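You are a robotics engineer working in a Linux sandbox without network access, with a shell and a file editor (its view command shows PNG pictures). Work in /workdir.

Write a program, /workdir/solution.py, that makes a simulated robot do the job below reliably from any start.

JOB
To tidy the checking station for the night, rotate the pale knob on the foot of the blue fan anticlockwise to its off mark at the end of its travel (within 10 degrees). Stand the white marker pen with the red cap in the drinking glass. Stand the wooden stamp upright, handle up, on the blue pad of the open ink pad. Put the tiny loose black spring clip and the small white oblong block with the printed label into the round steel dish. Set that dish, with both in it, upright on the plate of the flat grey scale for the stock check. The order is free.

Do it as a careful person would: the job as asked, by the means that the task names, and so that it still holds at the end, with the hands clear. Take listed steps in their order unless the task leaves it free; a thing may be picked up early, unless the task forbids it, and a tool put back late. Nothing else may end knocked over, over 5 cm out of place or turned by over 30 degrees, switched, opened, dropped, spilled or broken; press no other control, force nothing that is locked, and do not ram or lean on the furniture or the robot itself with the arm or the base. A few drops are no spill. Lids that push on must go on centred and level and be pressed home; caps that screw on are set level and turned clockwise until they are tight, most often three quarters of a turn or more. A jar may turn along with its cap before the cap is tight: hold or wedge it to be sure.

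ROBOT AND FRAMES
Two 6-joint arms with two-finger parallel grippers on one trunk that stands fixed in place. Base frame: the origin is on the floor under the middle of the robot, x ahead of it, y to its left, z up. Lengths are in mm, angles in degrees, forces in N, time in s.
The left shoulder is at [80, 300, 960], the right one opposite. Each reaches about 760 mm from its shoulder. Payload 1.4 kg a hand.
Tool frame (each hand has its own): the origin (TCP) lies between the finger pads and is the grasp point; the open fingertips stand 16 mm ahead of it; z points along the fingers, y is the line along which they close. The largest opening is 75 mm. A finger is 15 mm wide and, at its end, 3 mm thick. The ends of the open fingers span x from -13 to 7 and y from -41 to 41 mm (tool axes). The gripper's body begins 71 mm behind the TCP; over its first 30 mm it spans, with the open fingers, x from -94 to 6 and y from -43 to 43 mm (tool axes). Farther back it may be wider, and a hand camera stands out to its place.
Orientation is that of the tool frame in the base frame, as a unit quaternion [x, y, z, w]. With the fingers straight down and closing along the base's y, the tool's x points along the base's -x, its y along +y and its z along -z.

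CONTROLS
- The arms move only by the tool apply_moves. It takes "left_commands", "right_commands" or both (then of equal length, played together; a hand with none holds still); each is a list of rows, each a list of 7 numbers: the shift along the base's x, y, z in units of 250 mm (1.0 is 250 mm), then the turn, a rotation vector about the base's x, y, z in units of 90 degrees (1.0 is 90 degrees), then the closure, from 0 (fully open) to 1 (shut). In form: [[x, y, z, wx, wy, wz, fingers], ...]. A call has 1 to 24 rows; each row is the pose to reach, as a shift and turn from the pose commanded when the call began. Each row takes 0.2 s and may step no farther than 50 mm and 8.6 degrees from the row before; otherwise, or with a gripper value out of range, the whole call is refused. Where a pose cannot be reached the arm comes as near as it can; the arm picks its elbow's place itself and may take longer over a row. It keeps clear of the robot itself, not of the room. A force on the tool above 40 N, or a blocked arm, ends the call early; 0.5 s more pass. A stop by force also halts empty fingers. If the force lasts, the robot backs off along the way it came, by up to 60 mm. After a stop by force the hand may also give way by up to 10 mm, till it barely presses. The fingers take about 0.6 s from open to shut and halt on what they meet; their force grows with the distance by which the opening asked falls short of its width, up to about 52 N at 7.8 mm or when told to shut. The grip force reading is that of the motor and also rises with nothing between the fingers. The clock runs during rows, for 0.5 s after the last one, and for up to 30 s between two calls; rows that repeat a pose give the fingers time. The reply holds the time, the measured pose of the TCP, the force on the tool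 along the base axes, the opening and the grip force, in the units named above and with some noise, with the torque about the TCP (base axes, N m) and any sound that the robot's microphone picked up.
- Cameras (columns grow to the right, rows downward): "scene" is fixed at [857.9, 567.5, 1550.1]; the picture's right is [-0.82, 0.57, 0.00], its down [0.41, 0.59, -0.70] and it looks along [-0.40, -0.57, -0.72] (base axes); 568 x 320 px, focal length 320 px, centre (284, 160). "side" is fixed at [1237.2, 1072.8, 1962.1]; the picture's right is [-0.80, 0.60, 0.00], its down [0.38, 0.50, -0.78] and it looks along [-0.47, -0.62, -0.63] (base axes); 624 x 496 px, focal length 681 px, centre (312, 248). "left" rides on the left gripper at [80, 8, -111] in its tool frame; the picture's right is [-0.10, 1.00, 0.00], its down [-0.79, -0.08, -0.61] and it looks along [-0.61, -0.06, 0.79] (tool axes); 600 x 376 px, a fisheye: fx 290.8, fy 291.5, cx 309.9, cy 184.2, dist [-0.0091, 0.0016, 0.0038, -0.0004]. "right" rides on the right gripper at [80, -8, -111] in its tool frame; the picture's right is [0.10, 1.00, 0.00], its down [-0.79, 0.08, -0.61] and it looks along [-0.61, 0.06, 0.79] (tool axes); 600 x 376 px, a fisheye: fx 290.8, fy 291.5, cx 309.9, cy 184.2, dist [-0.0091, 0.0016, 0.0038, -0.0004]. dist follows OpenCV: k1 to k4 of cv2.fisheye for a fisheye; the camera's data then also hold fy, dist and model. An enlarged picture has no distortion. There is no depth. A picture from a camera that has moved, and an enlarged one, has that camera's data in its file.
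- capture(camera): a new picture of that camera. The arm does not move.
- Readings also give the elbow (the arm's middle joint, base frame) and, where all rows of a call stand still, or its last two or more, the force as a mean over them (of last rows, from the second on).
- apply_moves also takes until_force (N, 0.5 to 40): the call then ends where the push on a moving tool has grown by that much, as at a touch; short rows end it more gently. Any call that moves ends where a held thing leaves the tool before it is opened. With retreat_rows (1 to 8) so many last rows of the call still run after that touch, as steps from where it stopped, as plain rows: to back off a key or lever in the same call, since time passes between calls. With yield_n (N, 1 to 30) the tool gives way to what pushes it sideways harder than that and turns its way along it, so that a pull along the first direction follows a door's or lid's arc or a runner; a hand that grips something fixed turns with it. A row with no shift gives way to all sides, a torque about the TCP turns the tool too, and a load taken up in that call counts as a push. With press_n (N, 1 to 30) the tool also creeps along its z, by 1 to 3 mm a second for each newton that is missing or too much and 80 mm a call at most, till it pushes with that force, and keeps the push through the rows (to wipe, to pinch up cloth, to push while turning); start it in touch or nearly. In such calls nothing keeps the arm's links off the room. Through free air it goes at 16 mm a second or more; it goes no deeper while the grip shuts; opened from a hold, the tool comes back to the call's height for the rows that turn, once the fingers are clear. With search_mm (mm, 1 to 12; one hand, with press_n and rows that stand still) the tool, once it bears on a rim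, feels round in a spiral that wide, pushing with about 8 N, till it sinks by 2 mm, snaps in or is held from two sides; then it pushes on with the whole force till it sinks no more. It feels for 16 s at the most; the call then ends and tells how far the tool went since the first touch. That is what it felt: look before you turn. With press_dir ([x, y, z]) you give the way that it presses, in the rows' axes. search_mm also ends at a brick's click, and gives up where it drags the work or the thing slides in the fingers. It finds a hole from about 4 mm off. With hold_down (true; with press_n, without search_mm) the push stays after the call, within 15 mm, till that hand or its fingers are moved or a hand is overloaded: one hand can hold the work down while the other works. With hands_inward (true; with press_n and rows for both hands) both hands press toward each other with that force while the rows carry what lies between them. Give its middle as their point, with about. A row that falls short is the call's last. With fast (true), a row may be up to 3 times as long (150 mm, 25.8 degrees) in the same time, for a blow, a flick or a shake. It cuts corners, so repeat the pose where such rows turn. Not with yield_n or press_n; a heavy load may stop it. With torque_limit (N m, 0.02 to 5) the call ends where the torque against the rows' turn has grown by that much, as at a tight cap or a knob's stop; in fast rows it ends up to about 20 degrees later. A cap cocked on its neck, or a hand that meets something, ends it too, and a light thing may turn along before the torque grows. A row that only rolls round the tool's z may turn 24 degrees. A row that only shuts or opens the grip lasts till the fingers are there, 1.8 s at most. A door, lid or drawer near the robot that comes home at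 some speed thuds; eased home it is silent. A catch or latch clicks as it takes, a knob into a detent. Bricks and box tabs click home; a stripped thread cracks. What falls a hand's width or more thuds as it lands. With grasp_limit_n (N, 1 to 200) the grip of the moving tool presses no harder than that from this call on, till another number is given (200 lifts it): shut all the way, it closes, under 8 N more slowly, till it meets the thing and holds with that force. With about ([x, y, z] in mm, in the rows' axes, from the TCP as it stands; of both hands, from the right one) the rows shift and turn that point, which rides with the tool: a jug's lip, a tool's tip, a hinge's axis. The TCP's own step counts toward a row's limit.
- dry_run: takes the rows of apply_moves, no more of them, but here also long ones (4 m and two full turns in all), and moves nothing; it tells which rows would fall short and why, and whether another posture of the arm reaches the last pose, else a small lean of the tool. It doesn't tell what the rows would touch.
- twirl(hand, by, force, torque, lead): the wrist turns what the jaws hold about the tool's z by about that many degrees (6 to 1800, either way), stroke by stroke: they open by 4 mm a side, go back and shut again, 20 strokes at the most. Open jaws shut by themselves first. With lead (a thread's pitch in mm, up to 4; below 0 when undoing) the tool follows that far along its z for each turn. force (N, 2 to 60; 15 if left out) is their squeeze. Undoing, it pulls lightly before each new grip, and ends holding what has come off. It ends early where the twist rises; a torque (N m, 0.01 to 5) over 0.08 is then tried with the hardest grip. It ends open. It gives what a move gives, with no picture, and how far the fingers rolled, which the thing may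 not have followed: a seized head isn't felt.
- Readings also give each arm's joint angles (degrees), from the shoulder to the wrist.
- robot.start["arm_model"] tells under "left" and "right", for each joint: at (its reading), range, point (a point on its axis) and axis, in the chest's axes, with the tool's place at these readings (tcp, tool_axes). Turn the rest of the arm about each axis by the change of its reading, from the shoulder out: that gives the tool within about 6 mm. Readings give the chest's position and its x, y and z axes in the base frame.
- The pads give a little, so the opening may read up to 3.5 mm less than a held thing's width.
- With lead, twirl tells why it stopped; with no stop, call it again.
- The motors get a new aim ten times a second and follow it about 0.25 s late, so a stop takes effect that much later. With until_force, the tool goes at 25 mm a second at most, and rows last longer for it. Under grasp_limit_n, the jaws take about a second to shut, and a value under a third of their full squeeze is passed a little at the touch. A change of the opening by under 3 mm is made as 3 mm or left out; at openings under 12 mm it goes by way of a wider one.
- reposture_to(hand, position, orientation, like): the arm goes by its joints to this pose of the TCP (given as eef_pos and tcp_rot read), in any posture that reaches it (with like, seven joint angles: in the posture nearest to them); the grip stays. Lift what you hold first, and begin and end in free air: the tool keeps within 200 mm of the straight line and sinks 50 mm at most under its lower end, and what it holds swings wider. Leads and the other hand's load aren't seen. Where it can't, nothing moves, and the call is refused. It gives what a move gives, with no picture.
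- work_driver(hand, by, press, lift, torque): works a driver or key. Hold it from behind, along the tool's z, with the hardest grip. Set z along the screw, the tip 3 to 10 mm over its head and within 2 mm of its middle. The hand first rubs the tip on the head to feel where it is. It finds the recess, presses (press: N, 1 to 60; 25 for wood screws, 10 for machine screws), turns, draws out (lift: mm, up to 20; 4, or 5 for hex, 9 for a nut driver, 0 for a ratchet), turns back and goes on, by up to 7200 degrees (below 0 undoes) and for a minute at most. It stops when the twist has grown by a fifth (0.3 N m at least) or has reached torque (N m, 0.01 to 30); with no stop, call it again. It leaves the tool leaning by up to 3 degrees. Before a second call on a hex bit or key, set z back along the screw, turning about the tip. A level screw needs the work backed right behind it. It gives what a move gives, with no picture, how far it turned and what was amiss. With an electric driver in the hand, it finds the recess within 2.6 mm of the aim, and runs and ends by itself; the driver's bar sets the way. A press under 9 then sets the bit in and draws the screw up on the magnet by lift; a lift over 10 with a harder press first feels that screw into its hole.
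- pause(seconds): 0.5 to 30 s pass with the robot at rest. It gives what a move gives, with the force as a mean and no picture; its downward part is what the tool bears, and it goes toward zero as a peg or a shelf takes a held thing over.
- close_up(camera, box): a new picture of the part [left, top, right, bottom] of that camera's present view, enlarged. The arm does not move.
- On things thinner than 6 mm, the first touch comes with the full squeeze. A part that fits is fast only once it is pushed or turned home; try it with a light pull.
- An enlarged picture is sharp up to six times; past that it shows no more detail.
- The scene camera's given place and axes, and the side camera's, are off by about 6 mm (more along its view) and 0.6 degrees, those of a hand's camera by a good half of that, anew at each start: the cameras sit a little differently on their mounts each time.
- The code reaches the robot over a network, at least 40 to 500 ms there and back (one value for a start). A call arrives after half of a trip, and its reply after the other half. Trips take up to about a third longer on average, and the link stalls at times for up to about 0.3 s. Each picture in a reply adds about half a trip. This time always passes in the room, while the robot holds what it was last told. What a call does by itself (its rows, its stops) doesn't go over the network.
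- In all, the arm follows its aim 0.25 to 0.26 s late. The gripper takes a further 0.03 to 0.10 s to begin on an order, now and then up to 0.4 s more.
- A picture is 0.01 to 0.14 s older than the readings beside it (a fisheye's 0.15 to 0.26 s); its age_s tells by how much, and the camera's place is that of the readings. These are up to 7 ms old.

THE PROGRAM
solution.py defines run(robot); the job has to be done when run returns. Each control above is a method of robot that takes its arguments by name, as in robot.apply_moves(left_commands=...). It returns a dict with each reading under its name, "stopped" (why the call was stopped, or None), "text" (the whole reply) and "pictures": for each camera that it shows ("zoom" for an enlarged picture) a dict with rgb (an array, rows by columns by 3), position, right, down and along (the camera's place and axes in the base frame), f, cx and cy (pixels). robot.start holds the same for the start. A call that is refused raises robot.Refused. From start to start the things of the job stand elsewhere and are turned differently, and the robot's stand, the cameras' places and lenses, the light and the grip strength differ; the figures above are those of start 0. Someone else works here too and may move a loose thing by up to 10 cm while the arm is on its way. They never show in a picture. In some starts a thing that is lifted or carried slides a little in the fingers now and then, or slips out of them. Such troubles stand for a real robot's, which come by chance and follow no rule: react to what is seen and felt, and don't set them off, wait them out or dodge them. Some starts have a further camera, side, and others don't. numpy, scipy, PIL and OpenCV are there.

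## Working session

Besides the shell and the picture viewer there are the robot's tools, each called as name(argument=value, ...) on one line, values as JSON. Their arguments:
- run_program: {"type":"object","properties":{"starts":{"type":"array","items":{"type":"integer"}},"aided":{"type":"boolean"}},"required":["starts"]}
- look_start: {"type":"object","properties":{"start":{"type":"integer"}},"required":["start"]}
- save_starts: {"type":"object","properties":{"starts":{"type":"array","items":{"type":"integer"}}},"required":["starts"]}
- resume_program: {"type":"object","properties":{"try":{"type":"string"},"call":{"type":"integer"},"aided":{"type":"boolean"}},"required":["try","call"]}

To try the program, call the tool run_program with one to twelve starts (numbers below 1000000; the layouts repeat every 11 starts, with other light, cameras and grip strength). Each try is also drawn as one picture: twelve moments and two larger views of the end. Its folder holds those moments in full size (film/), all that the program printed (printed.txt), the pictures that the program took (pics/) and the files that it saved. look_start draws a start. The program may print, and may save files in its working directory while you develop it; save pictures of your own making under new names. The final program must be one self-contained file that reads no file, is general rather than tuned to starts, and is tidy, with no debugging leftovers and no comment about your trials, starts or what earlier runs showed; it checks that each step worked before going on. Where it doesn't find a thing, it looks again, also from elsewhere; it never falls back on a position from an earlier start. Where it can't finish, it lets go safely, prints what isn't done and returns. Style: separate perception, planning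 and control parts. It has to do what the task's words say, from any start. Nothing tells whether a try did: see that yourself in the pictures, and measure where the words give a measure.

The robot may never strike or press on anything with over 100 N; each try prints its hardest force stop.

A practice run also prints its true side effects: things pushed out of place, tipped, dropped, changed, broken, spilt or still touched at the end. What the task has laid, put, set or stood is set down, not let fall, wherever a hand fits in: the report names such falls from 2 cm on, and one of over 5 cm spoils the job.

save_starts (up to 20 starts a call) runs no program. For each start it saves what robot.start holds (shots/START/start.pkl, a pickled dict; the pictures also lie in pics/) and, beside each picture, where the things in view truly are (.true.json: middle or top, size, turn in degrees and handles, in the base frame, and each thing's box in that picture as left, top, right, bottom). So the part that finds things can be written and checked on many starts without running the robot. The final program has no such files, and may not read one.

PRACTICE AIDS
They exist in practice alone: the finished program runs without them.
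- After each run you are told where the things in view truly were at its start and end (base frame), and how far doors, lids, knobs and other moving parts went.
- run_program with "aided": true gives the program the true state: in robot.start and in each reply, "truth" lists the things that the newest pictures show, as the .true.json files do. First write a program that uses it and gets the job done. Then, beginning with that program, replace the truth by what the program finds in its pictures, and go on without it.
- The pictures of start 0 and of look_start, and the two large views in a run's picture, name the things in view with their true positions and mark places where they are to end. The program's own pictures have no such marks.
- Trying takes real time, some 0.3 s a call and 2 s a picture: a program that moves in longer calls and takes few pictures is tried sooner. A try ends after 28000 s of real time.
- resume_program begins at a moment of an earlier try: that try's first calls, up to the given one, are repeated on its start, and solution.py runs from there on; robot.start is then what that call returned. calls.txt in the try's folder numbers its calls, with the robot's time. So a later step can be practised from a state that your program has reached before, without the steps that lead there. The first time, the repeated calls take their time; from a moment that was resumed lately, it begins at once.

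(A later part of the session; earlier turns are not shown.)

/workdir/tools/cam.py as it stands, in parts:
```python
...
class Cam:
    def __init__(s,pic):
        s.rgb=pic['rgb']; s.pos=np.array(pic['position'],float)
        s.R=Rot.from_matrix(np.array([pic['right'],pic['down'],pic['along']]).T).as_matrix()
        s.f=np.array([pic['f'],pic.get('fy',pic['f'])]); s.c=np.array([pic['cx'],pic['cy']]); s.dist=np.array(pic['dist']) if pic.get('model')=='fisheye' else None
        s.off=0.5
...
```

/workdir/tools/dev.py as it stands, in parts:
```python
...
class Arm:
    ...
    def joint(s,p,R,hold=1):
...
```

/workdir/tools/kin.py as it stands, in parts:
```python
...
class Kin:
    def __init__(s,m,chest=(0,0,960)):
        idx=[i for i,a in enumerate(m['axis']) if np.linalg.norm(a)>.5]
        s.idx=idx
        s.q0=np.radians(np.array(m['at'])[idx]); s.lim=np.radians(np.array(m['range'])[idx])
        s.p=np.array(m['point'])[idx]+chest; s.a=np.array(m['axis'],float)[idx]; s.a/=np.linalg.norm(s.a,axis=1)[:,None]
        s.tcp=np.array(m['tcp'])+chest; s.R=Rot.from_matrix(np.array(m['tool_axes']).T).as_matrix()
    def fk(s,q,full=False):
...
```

```bash
mkdir -p /workdir/src; cd /workdir/src; cat > a_geometry.py <<'E'
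"""Tidy the checking station: fan off, pen in the glass, stamp on its pad, parts in the dish, dish on the scale.

The parts of this file, in order: geometry and the robot's model, perception (cameras, self-calibration,
finding things), planning (obstacles, grasps, routes), control (the hands) and the job itself.
Lengths are in mm and angles in radians. Poses are 4 x 4 matrices in the base frame.
"""
import itertools
from dataclasses import dataclass, field

import cv2
import numpy as np
from scipy.spatial.transform import Rotation

BENCH = 760.0
SIDES = ("left", "right")
X, Y, Z = np.eye(3)
DEG = np.pi / 180


class Trouble(Exception):
    """A step cannot go on as planned."""


# ======================================================================================================
# Geometry and the robot's model
# ======================================================================================================

def unit(vectors):
    return vectors / (np.linalg.norm(vectors, axis=-1, keepdims=True) + 1e-12)


def shift(offset):
    offset = np.asarray(offset, float)
    pose = np.tile(np.eye(4), offset.shape[:-1] + (1, 1))
    pose[..., :3, 3] = offset
    return pose


def twist(vector):
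    """The turn by a rotation vector, as a pose."""
    vector = np.asarray(vector, float)
    pose = np.tile(np.eye(4), vector.shape[:-1] + (1, 1))
    pose[..., :3, :3] = Rotation.from_rotvec(vector.reshape(-1, 3)).as_matrix().reshape(vector.shape + (3,))
    return pose


def turn(axis, angle):
    return twist(np.asarray(angle, float)[..., None] * axis)


def rotation_between(start, end):
    """The rotation vector, in base axes, that turns one pose's axes into the other's."""
    change = end[..., :3, :3] @ np.swapaxes(start[..., :3, :3], -1, -2)
    return Rotation.from_matrix(change.reshape(-1, 3, 3)).as_rotvec().reshape(change.shape[:-1])


def apply(pose, points):
    """Points (n x 3) moved by a pose, or by each of many."""
    return points @ np.swapaxes(pose[..., :3, :3], -1, -2) + pose[..., None, :3, 3]


def inverse(pose):
    return np.linalg.inv(pose)


def moved(pose, offset):
    return shift(offset) @ pose


def standing(x, y, z, yaw=0.0):
    return shift([x, y, z]) @ turn(Z, yaw)


def yaw_of(pose):
    return np.arctan2(pose[..., 1, 0], pose[..., 0, 0])


def heading(yaw):
    return np.stack([np.cos(yaw), np.sin(yaw), np.zeros_like(yaw)], -1)


def wrap(angle, period=2 * np.pi):
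    return (angle + period / 2) % period - period / 2


def between(start, end, shares):
    """Poses on the straight way from one pose to another."""
    shares = np.asarray(shares, float)[:, None]
    poses = twist(shares * rotation_between(start, end)) @ start
    poses[:, :3, 3] = start[:3, 3] + shares * (end[:3, 3] - start[:3, 3])
    return poses


def tool_axes(yaw, pitch, roll=0.0):
    """Fingers that lean from straight down by pitch toward the heading yaw, rolled about themselves."""
    return turn(Z, yaw) @ turn(Y, np.pi - np.asarray(pitch)) @ turn(Z, roll)


def combinations(*ranges):
    """One flat array for each range, which together run through all their combinations."""
    return [grid.ravel() for grid in np.meshgrid(*ranges, indexing="ij")]


def degrees(first, last, step):
    return np.arange(first, last + step / 2, step) * DEG


def box_corners(low, high):
    return np.array(list(itertools.product(*zip(low, high))), float)


def circle(radius, height, count=36):
    return radius * heading(np.arange(count) * 2 * np.pi / count) + height * Z


class Chain:
    """An arm's kinematics: a turning base, three joints in one plane, and a wrist whose axes meet."""

    SQUARE = np.radians([0, 0, 90, 0, 90, 0])
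    PLAIN_AXES = np.array([Z, Y, Y, Y, Z, X])
    MASSES = np.array([0, 1.4, 1.0, 0.45, 0.4, 0.7])

    def __init__(self, model, chest):
        self.live = [i for i, axis in enumerate(model["axis"]) if any(axis)]
        self.limits = np.radians(model["range"])[self.live]
        self.points = np.array(model["point"])[self.live] + chest
        self.axes = unit(np.array(model["axis"], float)[self.live])
        tool = shift(np.add(model["tcp"], chest))
        tool[:3, :3] = np.transpose(model["tool_axes"])
        links = self.links(2 * self.SQUARE - np.radians(model["at"])[self.live])
        self.points = apply(links, self.points[:, None])[:, 0]
        self.axes = np.round(np.einsum("jab,jb->ja", links[:, :3, :3], self.axes))
        self.tool = links[5] @ tool
        self.tool[:3, :3] = np.round(self.tool[:3, :3])
        self.points[:, 1] = self.tool[1, 3] = self.points[0, 1]
        self.wrist = np.array([self.points[4, 0], self.points[0, 1], self.points[5, 2]])
        self.centres = np.vstack([(self.points[:4] + self.points[1:5]) / 2, self.points[5],
                                  apply(self.tool, np.array([[-35, 0, -90]]))])

    def links(self, joints):
        """How each link has moved since the square posture."""
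        motion, links = np.eye(4), []
        for j, (point, axis) in enumerate(zip(self.points, self.axes)):
            motion = motion @ shift(point) @ turn(axis, joints[..., j] - self.SQUARE[j]) @ shift(-point)
            links.append(motion)
        return np.stack(links, -3)

    def forward(self, joints):
        return self.links(joints)[..., 5, :, :] @ self.tool

    def solve(self, pose):
        """The joints for tool poses, and the room left to the nearest joint limit (below 0: out of reach)."""
        motion = pose @ inverse(self.tool)
        wrist = apply(motion, self.wrist[None])[..., 0, :] - self.points[0]
        swing = np.arctan2(wrist[..., 1], wrist[..., 0])
        m = turn(Z, -swing) @ motion
        pitch = np.arctan2(-m[..., 2, 0], m[..., 0, 0])
        shoulder, upper, fore = np.diff(self.points[:4], axis=0)
        hand = self.wrist[0] - self.points[3, 0]
        out = np.hypot(wrist[..., 0], wrist[..., 1]) - hand * np.cos(pitch) - shoulder[0]
        up = wrist[..., 2] + hand * np.sin(pitch) - shoulder[2]
        a, b = np.linalg.norm(upper), np.linalg.norm(fore)
        cosine = (out ** 2 + up ** 2 - a ** 2 - b ** 2) / (2 * a * b)
        bend = np.arccos(np.clip(cosine, -1, 1))
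        lean = np.arctan2(out, up) - np.arctan2(b * np.sin(bend), a + b * np.cos(bend))
        elbow = bend - np.arctan2(fore[0], fore[2])
        plain = np.stack([swing, lean, elbow, wrap(pitch - lean - elbow), np.arcsin(np.clip(m[..., 1, 0], -1, 1)),
                          np.arctan2(-m[..., 1, 2], m[..., 1, 1])], -1)
        joints = self.SQUARE + plain * np.sum(self.axes * self.PLAIN_AXES, -1)
        room = np.minimum(joints - self.limits[:, 0], self.limits[:, 1] - joints).min(-1)
        return joints, np.minimum(room, (bend - 12 * DEG) / 2)

    def jacobian(self, joints, point):
        """How a point riding on the tool shifts (rows 0 to 2) and turns (3 to 5) with each joint."""
        links = self.links(joints)
        axes = np.einsum("...jab,jb->...ja", links[..., :3, :3], self.axes)
        levers = point[..., None, :] - apply(links, self.points[:, None])[..., 0, :]
        return np.swapaxes(np.concatenate([np.cross(axes, levers), axes], -1), -1, -2)

    def weight(self, joints):
        """The torque (N m) of the arm's own weight on each joint."""
        centres = apply(self.links(joints), self.centres[:, None])[..., 0, :]
        lifts = self.jacobian(joints[..., None, :], centres)[..., 2, :]
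        return -9.81e-3 * np.sum(lifts * self.MASSES[:, None] * np.tri(6), -2)


FINGER_SLICES = ((16, -7, 3), (6, -17, 5), (-5, -27, 7), (-18, -40, 13), (-31, -52, 18), (-44, -65, 24),
                 (-57, -96, 31), (-72, -98, 32))
PALM_SLICES = ((-68, -98, 10, 50), (-80, -98, 10, 50), (-93, -98, 10, 50), (-94, -74, -14, 30), (-120, -74, -14, 30))
FINGER_EDGE = 6.0


def gripper_slices(opening):
    """Both fingers and the palm, each as a row of rectangles across the tool's z."""
    fingers = [np.array([box_corners((back, side * opening / 2, z), (FINGER_EDGE, side * (opening / 2 + thick), z))[::2]
                         for z, back, thick in FINGER_SLICES]) for side in (-1, 1)]
    palm = np.array([box_corners((low, -half, z), (high, half, z))[::2] for z, low, high, half in PALM_SLICES])
    return fingers + [palm]


def finger_points(opening, reach=-75):
    """Points along the edges and faces of both fingers, back to the depth reach."""
    points = []
    for slices in gripper_slices(opening)[:2]:
        slices = np.concatenate([slices, (slices[:-1] + slices[1:])[:5] / 2])
        for corners in slices[slices[:, 0, 2] >= reach]:
            for share in np.linspace(0, 1, 2 + int((corners[2, 0] - corners[0, 0]) / 25)):
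                points.extend(corners[:2] + share * (corners[2:] - corners[:2]))
    return np.array(points)


class Body:
    """An arm's bulk, as balls on its links."""

    def __init__(self, chain, lens):
        self.chain = chain
        cube = apply(lens, box_corners((-9, -9, -22), (9, 9, -4)))
        stalk = np.linspace((-10, 0, -121), cube.mean(0), 7)
        palm = np.array(list(itertools.product((-86, -58, -30, -2), (-38, -13, 13, 38), (-81,))))
        motor = np.linspace((-44, 0, -110), (-44, 0, -185), 4)
        self.on_tool = self.balls((cube, 4), (stalk, 6), (palm, 14), (np.array([[-84, 0, -102]]), 18), (motor, 32))
        joints = chain.points
        self.on_links = {1: self.balls((np.linspace(joints[1], joints[2], 6), 42)),
                         2: self.balls((np.linspace(joints[2], joints[3], 6), 42)),
                         3: self.balls((chain.wrist + np.outer((48, 75), Z), 40))}

    @staticmethod
    def balls(*groups):
        return (np.vstack([centres for centres, _ in groups]),
                np.concatenate([np.full(len(centres), float(radius)) for centres, radius in groups]))

    def bulk(self, joints):
        """The centres and radii of the balls of everything but the fingers."""
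        links = self.chain.links(joints)
        groups = [(links[..., 5, :, :] @ self.chain.tool, self.on_tool)]
        groups += [(links[..., link, :, :], balls) for link, balls in self.on_links.items()]
        return (np.concatenate([apply(pose, centres) for pose, (centres, _) in groups], -2),
                np.concatenate([radii for _, (_, radii) in groups]))


E
cat > b_cameras.py <<'E'
# ======================================================================================================
# Perception: cameras and self-calibration
# ======================================================================================================

def camera_pose(picture):
    pose = shift(picture["position"])
    axes = np.transpose([picture["right"], picture["down"], picture["along"]])
    pose[:3, :3] = Rotation.from_matrix(axes).as_matrix()
    return pose


def blur(image, sigma):
    return cv2.GaussianBlur(image, (0, 0), sigma)


def sample(image, pixels):
    """An image's values at an array (rows x columns x 2) of pixel positions; 0 outside of it."""
    return cv2.remap(image, np.clip(pixels, -9e3, 9e3).astype(np.float32), None, cv2.INTER_LINEAR)


def fill_hull(image, pixels, value):
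    cv2.fillConvexPoly(image, cv2.convexHull(np.clip(pixels, -3e3, 3e3).round().astype(np.int32)), value)


def square(size):
    return np.ones((size, size), np.uint8)


def bench_wood(rgb):
    """Which pixels have the bench's brown."""
    red, green, blue = cv2.split(np.log(blur(rgb.astype(np.float32), 1.0) + 4))
    return (red - green > 0.13) & (red - green < 0.6) & (green - blue > 0.06) & (green - blue < 0.6) & (red > 3.5)


@dataclass
class Grid:
    """Square cells over a rectangle of the base frame's plan; rows run along x."""

    low: np.ndarray
    high: np.ndarray
    cell: float

    @property
    def shape(self):
        return tuple(np.ceil((self.high - self.low) / self.cell).astype(int))

    def places(self, cells):
        return self.low + self.cell * np.asarray(cells, float)

    def pixels(self, points):
        return ((points[..., :2] - self.low) / self.cell)[..., ::-1]


@dataclass(eq=False)
class Station:
    """A place from which pictures were taken: as read, and as best known."""

    read: np.ndarray
    pose: np.ndarray
    side: str = None
    joints: np.ndarray = None
    drift: np.ndarray = None


class View:
    """A picture, with its lens and the station that it was taken from."""

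    def __init__(self, picture, station):
        self.rgb = np.ascontiguousarray(picture["rgb"][..., :3], np.uint8)
        self.station = station
        self.focal = np.array([picture["f"], picture.get("fy", picture["f"])])
        self.centre = np.array([picture["cx"], picture["cy"]]) - 0.5
        self.bend = np.array(picture["dist"]) if picture.get("model") == "fisheye" else None
        self.size = np.array(self.rgb.shape[1::-1])
        self.clear = cv2.erode((self.rgb.max(-1) > 0).astype(np.float32), square(5), borderValue=0)

    @property
    def place(self):
        return self.station.pose[:3, 3]

    def stretch(self, angle):
        return 1 + angle ** 2 * np.polyval(self.bend[::-1], angle ** 2)

    def project(self, points):
        local = (points - self.place) @ self.station.pose[:3, :3]
        if self.bend is None:
            return local[..., :2] / np.maximum(local[..., 2:], 1.0) * self.focal + self.centre
        angle = np.minimum(np.arctan2(np.linalg.norm(local[..., :2], axis=-1, keepdims=True), local[..., 2:]), 2.0)
        return unit(local[..., :2]) * angle * self.stretch(angle) * self.focal + self.centre

    def rays(self, pixels):
        """The directions, in the camera's own axes, that pixels look along."""
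        flat = (pixels - self.centre) / self.focal
        if self.bend is None:
            return unit(np.concatenate([flat, np.ones_like(flat[..., :1])], -1))
        angle = radius = np.linalg.norm(flat, axis=-1, keepdims=True)
        for _ in range(5):
            angle = radius / self.stretch(angle)
        return np.concatenate([unit(flat) * np.sin(angle), np.cos(angle)], -1)

    def plan_pixels(self, grid, height):
        """Where the cells of a grid at some height lie in the picture, and how many mm a pixel spans there."""
        stride = 4
        rows, columns = grid.shape
        spans = [np.arange(-1, count // stride + 2) * stride + (stride - 1) / 2 for count in grid.shape]
        places = grid.places(np.stack(np.meshgrid(*spans, indexing="ij"), -1))
        points = np.dstack([places, np.full(places.shape[:2], height)])
        grain = np.sum((points - self.place) ** 2, -1) / max(self.place[2] - height, 1.0) / self.focal[0]
        coarse = np.dstack([self.project(points), grain]).astype(np.float32)
        fine = cv2.resize(coarse, None, fx=stride, fy=stride)[stride:stride + rows, stride:stride + columns]
        return fine[..., :2], fine[..., 2]

    def hide_balls(self, centres, radii):
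        distances = np.linalg.norm(centres - self.place, axis=-1)
        ahead = (centres - self.place) @ self.station.pose[:3, 2] > 0.3 * distances
        sizes = 1.15 * self.focal[0] * (radii + 4) / distances
        for pixel, size in zip(self.project(centres[ahead]), sizes[ahead]):
            cv2.circle(self.clear, tuple(int(p) for p in pixel), int(size) + 1, 0, -1)

    def hide_hulls(self, hulls, margin):
        """Marks convex bodies as standing in the way, with a margin in mm."""
        for hull in hulls:
            if np.min((hull - self.place) @ self.station.pose[:3, 2]) > 5:
                grown = hull[:, None] + apply(self.station.pose, circle(margin, 0, 8)) - self.place
                fill_hull(self.clear, self.project(grown.reshape(-1, 3)), 0)


class ArmErrors:
    """How an arm and its camera truly stand, against what the motors read.

    Each joint is off by a constant, gives under its load and has some play. The camera sits a little off its mount.
    """

    USUAL = np.concatenate([np.radians([[0] * 6, [0, 0.03, 0.12, 0.15, 0.1, 0.12], [-0.13, 0, 0, 0, -0.06, -0.04]]).ravel(),
                            np.zeros(6)])
    SPREAD = np.concatenate([np.radians([[0.7, 0.6, 1.2, 2.5, 2.5, 2.5], [0.01, 0.02, 0.08, 0.15, 0.15, 0.15],
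                                         [0.04, 0.01, 0.01, 0.02, 0.03, 0.04]]).ravel(),
                             [2.5, 2.5, 4], np.radians([0.35] * 3)])

    def __init__(self, chain, lens):
        self.chain, self.lens = chain, lens
        self.values = self.USUAL.copy()
        self.sightings = []

    def causes(self, joints, drift):
        return np.stack(np.broadcast_arrays(1.0, self.chain.weight(joints), drift), -2)

    def deviation(self, joints, drift):
        """True minus read joint angles; drift is the way that each joint last moved."""
        return np.sum(self.values[:18].reshape(3, 6) * self.causes(joints, drift), -2)

    def mount(self):
        return self.lens @ shift(self.values[18:21]) @ twist(self.values[21:])

    def camera(self, station):
        """The camera's pose at a station, and how it changes with the values."""
        joints = station.joints + self.deviation(station.joints, station.drift)
        tool = self.chain.forward(joints) @ inverse(self.chain.forward(station.joints)) @ station.read @ inverse(self.lens)
        pose = tool @ self.mount()
        by_joint = self.chain.jacobian(joints, pose[:3, 3])
        slopes = [by_joint * cause for cause in self.causes(station.joints, station.drift)]
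        return pose, np.hstack(slopes + [np.kron(np.eye(2), pose[:3, :3])])

    def fingertip_misses(self):
        """How far (mm) each fingertip lies beside the ray that it was seen along, and the slopes of that."""
        for ray, tip in self.sightings:
            local = apply(inverse(self.mount()), tip[None])[0]
            across = np.eye(3) - np.outer(ray, ray)
            yield across @ local, np.hstack([np.zeros((3, 18)), -across, across @ np.cross(np.eye(3), local)])


FINGERTIP = np.array([5.5, 1.5, 15.5])


def find_fingertips(views, lens, opening):
    """The rays to both fingertips, from pictures of the same dark fingers over different backgrounds."""
    view, sightings = views[0], []
    brightest = blur(np.max([other.rgb.mean(-1) for other in views], 0).astype(np.float32), 1.0)
    to_base = view.station.pose @ inverse(lens)
    for side in (-1, 1):
        tip = (FINGERTIP + opening / 2 * Y) * (1, side, 1)
        end, root, outside = view.project(apply(to_base, tip + np.array([(0, 0, 0), (-10, side * 2, -22), (9, 0, 9)])))
        scale = view.focal[0] / np.linalg.norm(tip - lens[:3, 3])
        dark, light = sample(blur(brightest, 3.0), np.array([[root, outside]]))[0]
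        labels = cv2.connectedComponents((brightest < (dark + light) / 2).astype(np.uint8))[1]
        column, row = np.clip(root.astype(int), 0, view.size - 1)
        pixels = np.argwhere((labels == labels[row, column]) & (labels > 0))[:, ::-1]
        pixels = pixels[np.linalg.norm(pixels - end, axis=-1) < 14 * scale]
        if light > 1.3 * dark and len(pixels):
            pixel = pixels[pixels[:, 1] <= pixels[:, 1].min() + 0.6 * scale].mean(0)
            if np.linalg.norm(pixel - end) < 10 * scale:
                sightings.append((view.rays(pixel), tip))
    return sightings


class Calibration:
    """Finds the true poses of cameras and arms by laying all pictures of the bench's grain over each other."""

    GRID = Grid(np.array([220.0, -620.0]), np.array([940.0, 680.0]), 1.5)
    PATCH = 13
    FIXED_SPREAD = np.array([7, 7, 7, 0.6 * DEG, 0.6 * DEG, 0.6 * DEG])
    HAND_SPREAD = np.array([0.6, 0.6, 0.6, 0.08 * DEG, 0.08 * DEG, 0.08 * DEG])

    def __init__(self, errors):
        self.errors = errors
        self.stations = []
        self.grains = {}
        self.ties = {}

    def grain(self, view):
        """The wood's grain seen from above, where it is seen well, and the camera pose that this assumes."""
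        wood = cv2.morphologyEx(bench_wood(view.rgb).astype(np.uint8), cv2.MORPH_CLOSE, square(3))
        pixels, coarseness = view.plan_pixels(self.GRID, BENCH)
        seen = (sample(cv2.erode(wood, square(5)) * view.clear, pixels) > 0.99) & (coarseness < 3.2)
        shade = np.log(view.rgb[..., :2].mean(-1, dtype=np.float32) + 10)
        if seen.any():
            shade = blur(shade, float(np.clip(0.6 / np.median(coarseness[seen]), 0.3, 3)))
        weight = seen.astype(np.float32)
        shade = sample(shade, pixels) * weight
        fine, broad = (blur(shade, sigma) / (blur(weight, sigma) + 1e-6) for sigma in (0.8, 4))
        band = (fine - broad) * weight
        band = band / (np.sqrt(blur(band * band, 5)) + 0.004)
        return np.clip(band * 30, -127, 127).astype(np.int8), seen, view.station.pose.copy()

    def match(self, first, second, search):
        """Pairs of rays, one from each view, to the same spots of the bench."""
        (image, seen, pose), (other, other_seen, other_pose) = self.grains[first], self.grains[second]
        half, reach = self.PATCH, int(search / self.GRID.cell) + 1
        cover = cv2.blur((seen & other_seen).astype(np.float32), (2 * half + 1,) * 2)
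        image, other = image.astype(np.float32), np.pad(other, reach).astype(np.float32)
        stride = 11 if (cover > 0.75).sum() < 25000 else 18
        found = []
        for i, j in np.argwhere(cover[half:-half:stride, half:-half:stride] > 0.75) * stride:
            window = other[i:i + 2 * (half + reach) + 1, j:j + 2 * (half + reach) + 1]
            fit = cv2.matchTemplate(window, image[i:i + 2 * half + 1, j:j + 2 * half + 1], cv2.TM_CCOEFF_NORMED)
            u, v = np.unravel_index(fit.argmax(), fit.shape)
            if fit[u, v] > 0.45 and 0 < min(u, v) and max(u, v) < 2 * reach:
                du, dv = ((a - c) / (2 * (a - 2 * b + c) - 1e-9) for a, b, c in (fit[u - 1:u + 2, v], fit[u, v - 1:v + 2]))
                found.append([(i + half, j + half), (i + half + u + du - reach, j + half + v + dv - reach)])
        if len(found) < 7:
            return None
        here, there = (np.ascontiguousarray(self.GRID.places(cells)) for cells in np.swapaxes(found, 0, 1))
        warp, good = cv2.estimateAffine2D(here, there, ransacReprojThreshold=1.3 + search / 25)
        if warp is None or good.sum() < 7 or np.abs(warp[:, :2] - np.eye(2)).max() > 0.03 + search / 200:
            return None
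        return [unit((np.insert(places[good[:, 0] > 0], 2, BENCH, 1) - at[:3, 3]) @ at[:3, :3])
                for places, at in ((here, pose), (there, other_pose))]

    def tie(self, view, search, most=6):
        """Ties a view to those others that share the most of the bench with it."""
        seen = self.grains[view][1][::4, ::4]
        shared = {other: np.sum(seen & grain[1][::4, ::4]) for other, grain in self.grains.items()
                  if other.station is not view.station}
        for other in sorted(shared, key=shared.get, reverse=True)[:most]:
            rays = self.match(view, other, search) if shared[other] > 120 else None
            self.ties.pop((other, view), None)
            self.ties.pop((view, other), None)
            if rays:
                self.ties[view, other] = rays

    def add(self, views, searches):
        """Takes in new views, with one round of matching for each search radius."""
        for view in views:
            if view.station not in self.stations:
                self.stations.append(view.station)
        for search in searches:
            for view in views:
                self.grains[view] = self.grain(view)
            for view in views:
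                self.tie(view, search)
            self.adjust(search)

    @staticmethod
    def bench_spots(station, rays):
        """Where rays meet the bench, and how those spots move with the camera."""
        rays = rays @ station.pose[:3, :3].T
        reach = rays * (BENCH - station.pose[2, 3]) / rays[:, 2:]
        by_shift = np.concatenate([np.tile(np.eye(2), (len(rays), 1, 1)), -rays[:, :2, None] / rays[:, 2:, None]], 2)
        return (station.pose[:3, 3] + reach)[:, :2], np.concatenate([by_shift, np.cross(reach[:, None], by_shift)], 2)

    def equations(self, tolerance):
        """Weighted residuals, each with its slopes and the unknowns (stations, then arms) that they belong to."""
        count = len(ArmErrors.USUAL)
        at = {station: 6 * i + np.arange(6) for i, station in enumerate(self.stations)}
        at.update({side: 6 * len(self.stations) + count * i + np.arange(count) for i, side in enumerate(SIDES)})
        for views, rays in self.ties.items():
            (here, slope), (there, other_slope) = (self.bench_spots(v.station, r) for v, r in zip(views, rays))
            weight = 1 / np.sqrt(1 + np.sum((here - there) ** 2, -1, keepdims=True) / tolerance ** 2) / 0.9
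            slopes = np.concatenate([slope, -other_slope], 2) * weight[..., None]
            yield ((here - there) * weight).ravel(), slopes.reshape(-1, 12), np.r_[at[views[0].station], at[views[1].station]]
        for station in self.stations:
            if station.side:
                expected, slopes = self.errors[station.side].camera(station)
                spread, slopes, unknowns = self.HAND_SPREAD, np.c_[np.eye(6), -slopes], np.r_[at[station], at[station.side]]
            else:
                expected, spread, slopes, unknowns = station.read, self.FIXED_SPREAD, np.eye(6), at[station]
            miss = np.r_[station.pose[:3, 3] - expected[:3, 3], rotation_between(expected, station.pose)]
            spread = spread * np.sqrt(1 + np.sum((miss / spread) ** 2) / (5 + 10 * tolerance) ** 2)
            yield miss / spread, slopes / spread[:, None], unknowns
        for side, errors in self.errors.items():
            yield (errors.values - errors.USUAL) / errors.SPREAD, np.diag(1 / errors.SPREAD), at[side]
            for miss, slopes in errors.fingertip_misses():
                yield miss / 0.25, slopes / 0.25, at[side]

    def adjust(self, search):
        """Robust least squares over all stations and both arms' errors."""
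        size = 6 * len(self.stations) + 2 * len(ArmErrors.USUAL)
        for tolerance in np.geomspace(search / 2, 0.5, 4 + int(search / 5)):
            normal, gradient = np.zeros((size, size)), np.zeros(size)
            for residuals, slopes, unknowns in self.equations(tolerance):
                normal[np.ix_(unknowns, unknowns)] += slopes.T @ slopes
                gradient[unknowns] += slopes.T @ residuals
            step = -np.linalg.solve(normal, gradient)
            for station, change in zip(self.stations, step.reshape(-1, 6)):
                station.pose = shift(station.pose[:3, 3] + change[:3]) @ twist(change[3:]) @ shift(-station.pose[:3, 3]) @ station.pose
            for side, change in zip(SIDES, step[6 * len(self.stations):].reshape(2, -1)):
                self.errors[side].values += change

    def support(self, station):
        """How many spots of the bench agree with a station's pose."""
        count = 0
        for views, rays in self.ties.items():
            if station in (views[0].station, views[1].station):
                here, there = (self.bench_spots(v.station, r)[0] for v, r in zip(views, rays))
                count += np.sum(np.linalg.norm(here - there, axis=-1) < 1.0)
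        return count


E
cat > e_control.py <<'E'
# ======================================================================================================
# Control
# ======================================================================================================

FULL_OPENING = 75.0


class Hand:
    """Moves one soft arm through true joint angles, making up for its errors, its friction and its load."""

    FRICTION = np.radians([0.2, 0.62, 0.5, 0.38, 0.32, 0.3])
    STIFFNESS = np.array([80.0, 80.0, 80.0, 40.0, 15.0, 15.0])
    JOINT_STEP = np.radians([7, 7, 8, 8, 8, 9])

    def __init__(self, robot, side):
        self.robot, self.side = robot, side
        self.chain = Chain(robot.start["arm_model"][side], np.array(robot.start["chest position"]))
        self.drift, self.read_joints = np.zeros(6), None
        self.take(robot.start)
        self.lens = inverse(self.read_pose) @ camera_pose(robot.start["pictures"][side])
        self.errors = ArmErrors(self.chain, self.lens)
        self.body = Body(self.chain, self.lens)
        self.command = self.read_pose
        self.closure = 0.0
        self.force = np.zeros(3)

    def take(self, reply):
        self.read_pose = shift(reply[self.side + "_eef_pos"])
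        self.read_pose[:3, :3] = Rotation.from_quat(reply[self.side + "_tcp_rot"]).as_matrix()
        joints = self.chain.solve(self.read_pose)[0]
        if self.read_joints is not None:
            self.drift = np.clip(self.drift + (joints - self.read_joints) / (0.15 * DEG), -1, 1)
        self.read_joints = joints
        self.opening = reply[self.side + "_width"]
        self.felt = np.array(reply.get(self.side + "_mean force", reply[self.side + "_contact_force"]))

    @property
    def joints(self):
        return self.read_joints + self.errors.deviation(self.read_joints, self.drift)

    @property
    def pose(self):
        return self.chain.forward(self.joints)

    def solve(self, poses):
        """True joint angles for tool poses, and the room to the limits, which hold for the angles as read."""
        joints, room = self.chain.solve(poses)
        read = joints - self.errors.deviation(self.chain.SQUARE, 0.0)
        limits = self.chain.limits
        to_limits = np.minimum(read - limits[:, 0], limits[:, 1] - read).min(-1)
        return joints, np.minimum(np.minimum(room + 2 * DEG, to_limits), (read[..., 2] - 24 * DEG) / 2)

    def give(self, joints, force):
        """How much farther the joints have to be aimed for the tool to exert a force."""
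        levers = self.chain.jacobian(joints, self.chain.forward(joints)[..., :3, 3])[..., :3, :]
        return np.einsum("...aj,...a->...j", levers, force) / 1000 / self.STIFFNESS

    def send(self, aims, closures=None, **options):
        """Plays rows that aim the motors at the given joint angles."""
        poses = self.chain.forward(np.clip(aims, self.chain.limits[:, 0] + 0.5 * DEG, self.chain.limits[:, 1] - 0.5 * DEG))
        closures = np.full(len(poses), self.closure) if closures is None else closures
        rows, last = [], self.command
        for pose, closure in zip(poses, closures):
            size = max(np.linalg.norm(pose[:3, 3] - last[:3, 3]) / 48, np.linalg.norm(rotation_between(last, pose)) / (8.3 * DEG))
            rows.extend((step, closure) for step in between(last, pose, np.linspace(0, 1, int(size) + 2)[1:]))
            last = pose
        for first in range(0, len(rows), 24):
            part = rows[first:first + 24]
            commands = [[*map(float, (pose[:3, 3] - self.command[:3, 3]) / 250),
                         *map(float, rotation_between(self.command, pose) / (np.pi / 2)), float(closure)]
                        for pose, closure in part]
            reply = self.robot.apply_moves(**{self.side + "_commands": commands}, **options)
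            self.take(reply)
            self.command, self.closure = part[-1]
            if reply["stopped"]:
                self.command = self.read_pose
                raise Trouble(f"the {self.side} arm was stopped ({reply['stopped']})")

    def paced(self, path, speed):
        """The rows of a way through joint angles that starts and ends gently and keeps under a speed (mm a row)."""
        poses = self.chain.forward(path)
        lengths = np.max([np.linalg.norm(np.diff(poses[:, :3, 3], axis=0), axis=-1) / speed,
                          np.linalg.norm(rotation_between(poses[:-1], poses[1:]), axis=-1) / (min(speed / 4, 8) * DEG),
                          np.abs(np.diff(path, axis=0) / self.JOINT_STEP).max(-1)], 0)
        marks = np.r_[0, np.cumsum(lengths + 1e-9)]
        count = int(marks[-1]) + 4
        pace = np.minimum(np.minimum(np.arange(1, count + 1) / 2, np.arange(count, 0, -1) / 5), 1)
        along = np.cumsum(pace) / pace.sum() * marks[-1]
        return np.transpose([np.interp(along, marks, column) for column in path.T])

    def follow(self, path, speed=40.0, opening=None, rest=1):
        """Goes through a row of true joint angles, from where the arm is; the fingers move on the way."""
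        rows = self.paced(np.vstack([self.joints, path]), speed)
        drift, drifts = self.drift, []
        for step in np.diff(np.vstack([self.joints, rows]), axis=0):
            drift = np.clip(drift + step / (0.1 * DEG), -1, 1)
            drifts.append(drift)
        aims = rows - self.errors.deviation(rows, np.array(drifts)) + self.FRICTION * drifts + self.give(rows, self.force)
        if opening is not None:
            self.closure = 1 - opening / FULL_OPENING
        self.send(np.vstack([aims] + [aims[-1]] * rest))
        self.drift = drift

    def line(self, target, speed=20.0, **options):
        """Goes straight to a tool pose."""
        joints, room = self.solve(between(self.pose, target, np.linspace(0, 1, 13)[1:]))
        if room.min() < -3 * DEG:
            raise Trouble(f"the {self.side} arm cannot reach that far")
        self.follow(joints, speed, **options)

    def settle(self, target, tolerance=1.2, tries=4):
        """Nudges the joints that friction has left short of a tool pose. Returns the distance that remains."""
        goal = self.solve(target)[0]
        for _ in range(tries):
            if np.linalg.norm(self.pose[:3, 3] - target[:3, 3]) < tolerance:
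                break
            levers = np.linalg.norm(self.chain.jacobian(goal, target[:3, 3])[:3], axis=0)
            short = goal - self.joints
            way = np.sign(short) * (np.abs(short) * levers > 0.35 * tolerance)
            load = self.give(goal, self.force)
            lead = self.chain.solve(self.command)[0] - self.read_joints - load
            lead = np.where(way != 0, short + way * np.maximum(0.8 * self.FRICTION, way * lead), 0.6 * lead)
            self.send(np.tile(self.read_joints + load + lead, (2, 1)))
        return np.linalg.norm(self.pose[:3, 3] - target[:3, 3])

    def fingers(self, opening, force=None, steps=1):
        """Opens or shuts the fingers with the arm at rest."""
        closures = np.r_[np.linspace(self.closure, 1 - opening / FULL_OPENING, steps + 1)[1:], 1 - opening / FULL_OPENING]
        options = {"grasp_limit_n": force} if force else {}
        self.send(np.tile(self.chain.solve(self.command)[0], (len(closures), 1)), closures, **options)


class Cameras:
    """Takes pictures, with the robot's own body masked out of them."""

    def __init__(self, robot, hands):
        self.robot, self.hands = robot, hands
        read = camera_pose(robot.start["pictures"]["scene"])
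        self.overview = self.masked(View(robot.start["pictures"]["scene"], Station(read, read.copy())))

    def masked(self, view):
        for hand in self.hands.values():
            own = view.station.side == hand.side
            tool = view.station.pose @ inverse(hand.errors.mount()) if own else hand.pose
            hulls = [apply(tool, np.vstack(pair)) for slices in gripper_slices(hand.opening) for pair in zip(slices, slices[1:])]
            view.hide_hulls(hulls, (1.5 if hand.errors.sightings else 5) if own else 8)
            if not own:
                view.hide_balls(*hand.body.bulk(hand.joints))
        return view

    def from_hand(self, hand):
        picture = self.robot.capture(camera=hand.side)["pictures"][hand.side]
        station = Station(camera_pose(picture), None, hand.side, hand.read_joints, hand.drift)
        station.pose = hand.errors.camera(station)[0]
        return self.masked(View(picture, station))

    def enlarged(self, view, points):
        """A new, enlarged picture of the part of a view that holds some points; None if they lie outside of it."""
        pixels = view.project(points)
        low, high = np.clip([pixels.min(0), pixels.max(0)], 0, view.size).round().astype(int)
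        if np.min(high - low) < 16:
            return None
        reply = self.robot.close_up(camera=view.station.side or "scene", box=[*map(int, low), *map(int, high)])
        return self.masked(View(reply["pictures"]["zoom"], view.station))


E
cd ..; cat > /tmp/t.py <<'E'
import pickle,time
exec(open('src/a_geometry.py').read()+open('src/b_cameras.py').read()+open('src/e_control.py').read())
np.set_printoptions(precision=2,suppress=True,linewidth=200)
class R: start=pickle.load(open('shots/0/start.pkl','rb'))
log=pickle.load(open('runs/004_start0/log.pkl','rb'))
for side in SIDES:
    h=Hand(R,side); print(h.chain.points,h.chain.tool,np.degrees(h.read_joints),h.lens,sep='\n')
    for l in [l for l in log['hand'] if l['h']==side][:3]:
        T=shift(l['p']);T[:3,:3]=l['R']; q,room=h.chain.solve(T); print(np.degrees(q-l['q']),np.degrees(room),np.abs(h.chain.forward(q)-T).max(),h.chain.weight(q))
print(tool_axes(0,0.3,0), len(finger_points(20)))
E
python3 /tmp/t.py
```

```text
[[  59.9   300.1   919.1 ]
 [  79.9   300.1   960.  ]
 [  79.88  300.1  1224.04]
 [ 324.93  300.1  1284.03]
 [ 398.95  300.1  1323.44]
 [ 434.25  300.1  1283.95]]
[[  -0.      0.      1.    565.25]
 [   0.      1.     -0.    300.1 ]
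 [  -1.      0.     -0.   1239.95]
 [   0.      0.      0.      1.  ]]
[ 0.45 26.58 92.61 61.84 90.46 -0.24]
[[  -0.1    -0.79   -0.61   81.11]
 [   1.     -0.08   -0.06    8.43]
 [   0.     -0.61    0.79 -110.69]
 [   0.      0.      0.      1.  ]]Traceback (most recent call last):
  File "/tmp/t.py", line 9, in <module>
    T=shift(l['p']);T[:3,:3]=l['R']; q,room=h.chain.solve(T); print(np.degrees(q-l['q']),np.degrees(room),np.abs(h.chain.forward(q)-T).max(),h.chain.weight(q))
                                                                                                                                             ~~~~~~~~~~~~~~^^^
  File "<string>", line 183, in weight
  File "<string>", line 178, in jacobian
ValueError: all the input array dimensions except for the concatenation axis must match exactly, but along dimension 0, the array at index 0 has size 6 and the array at index 1 has size 1
```

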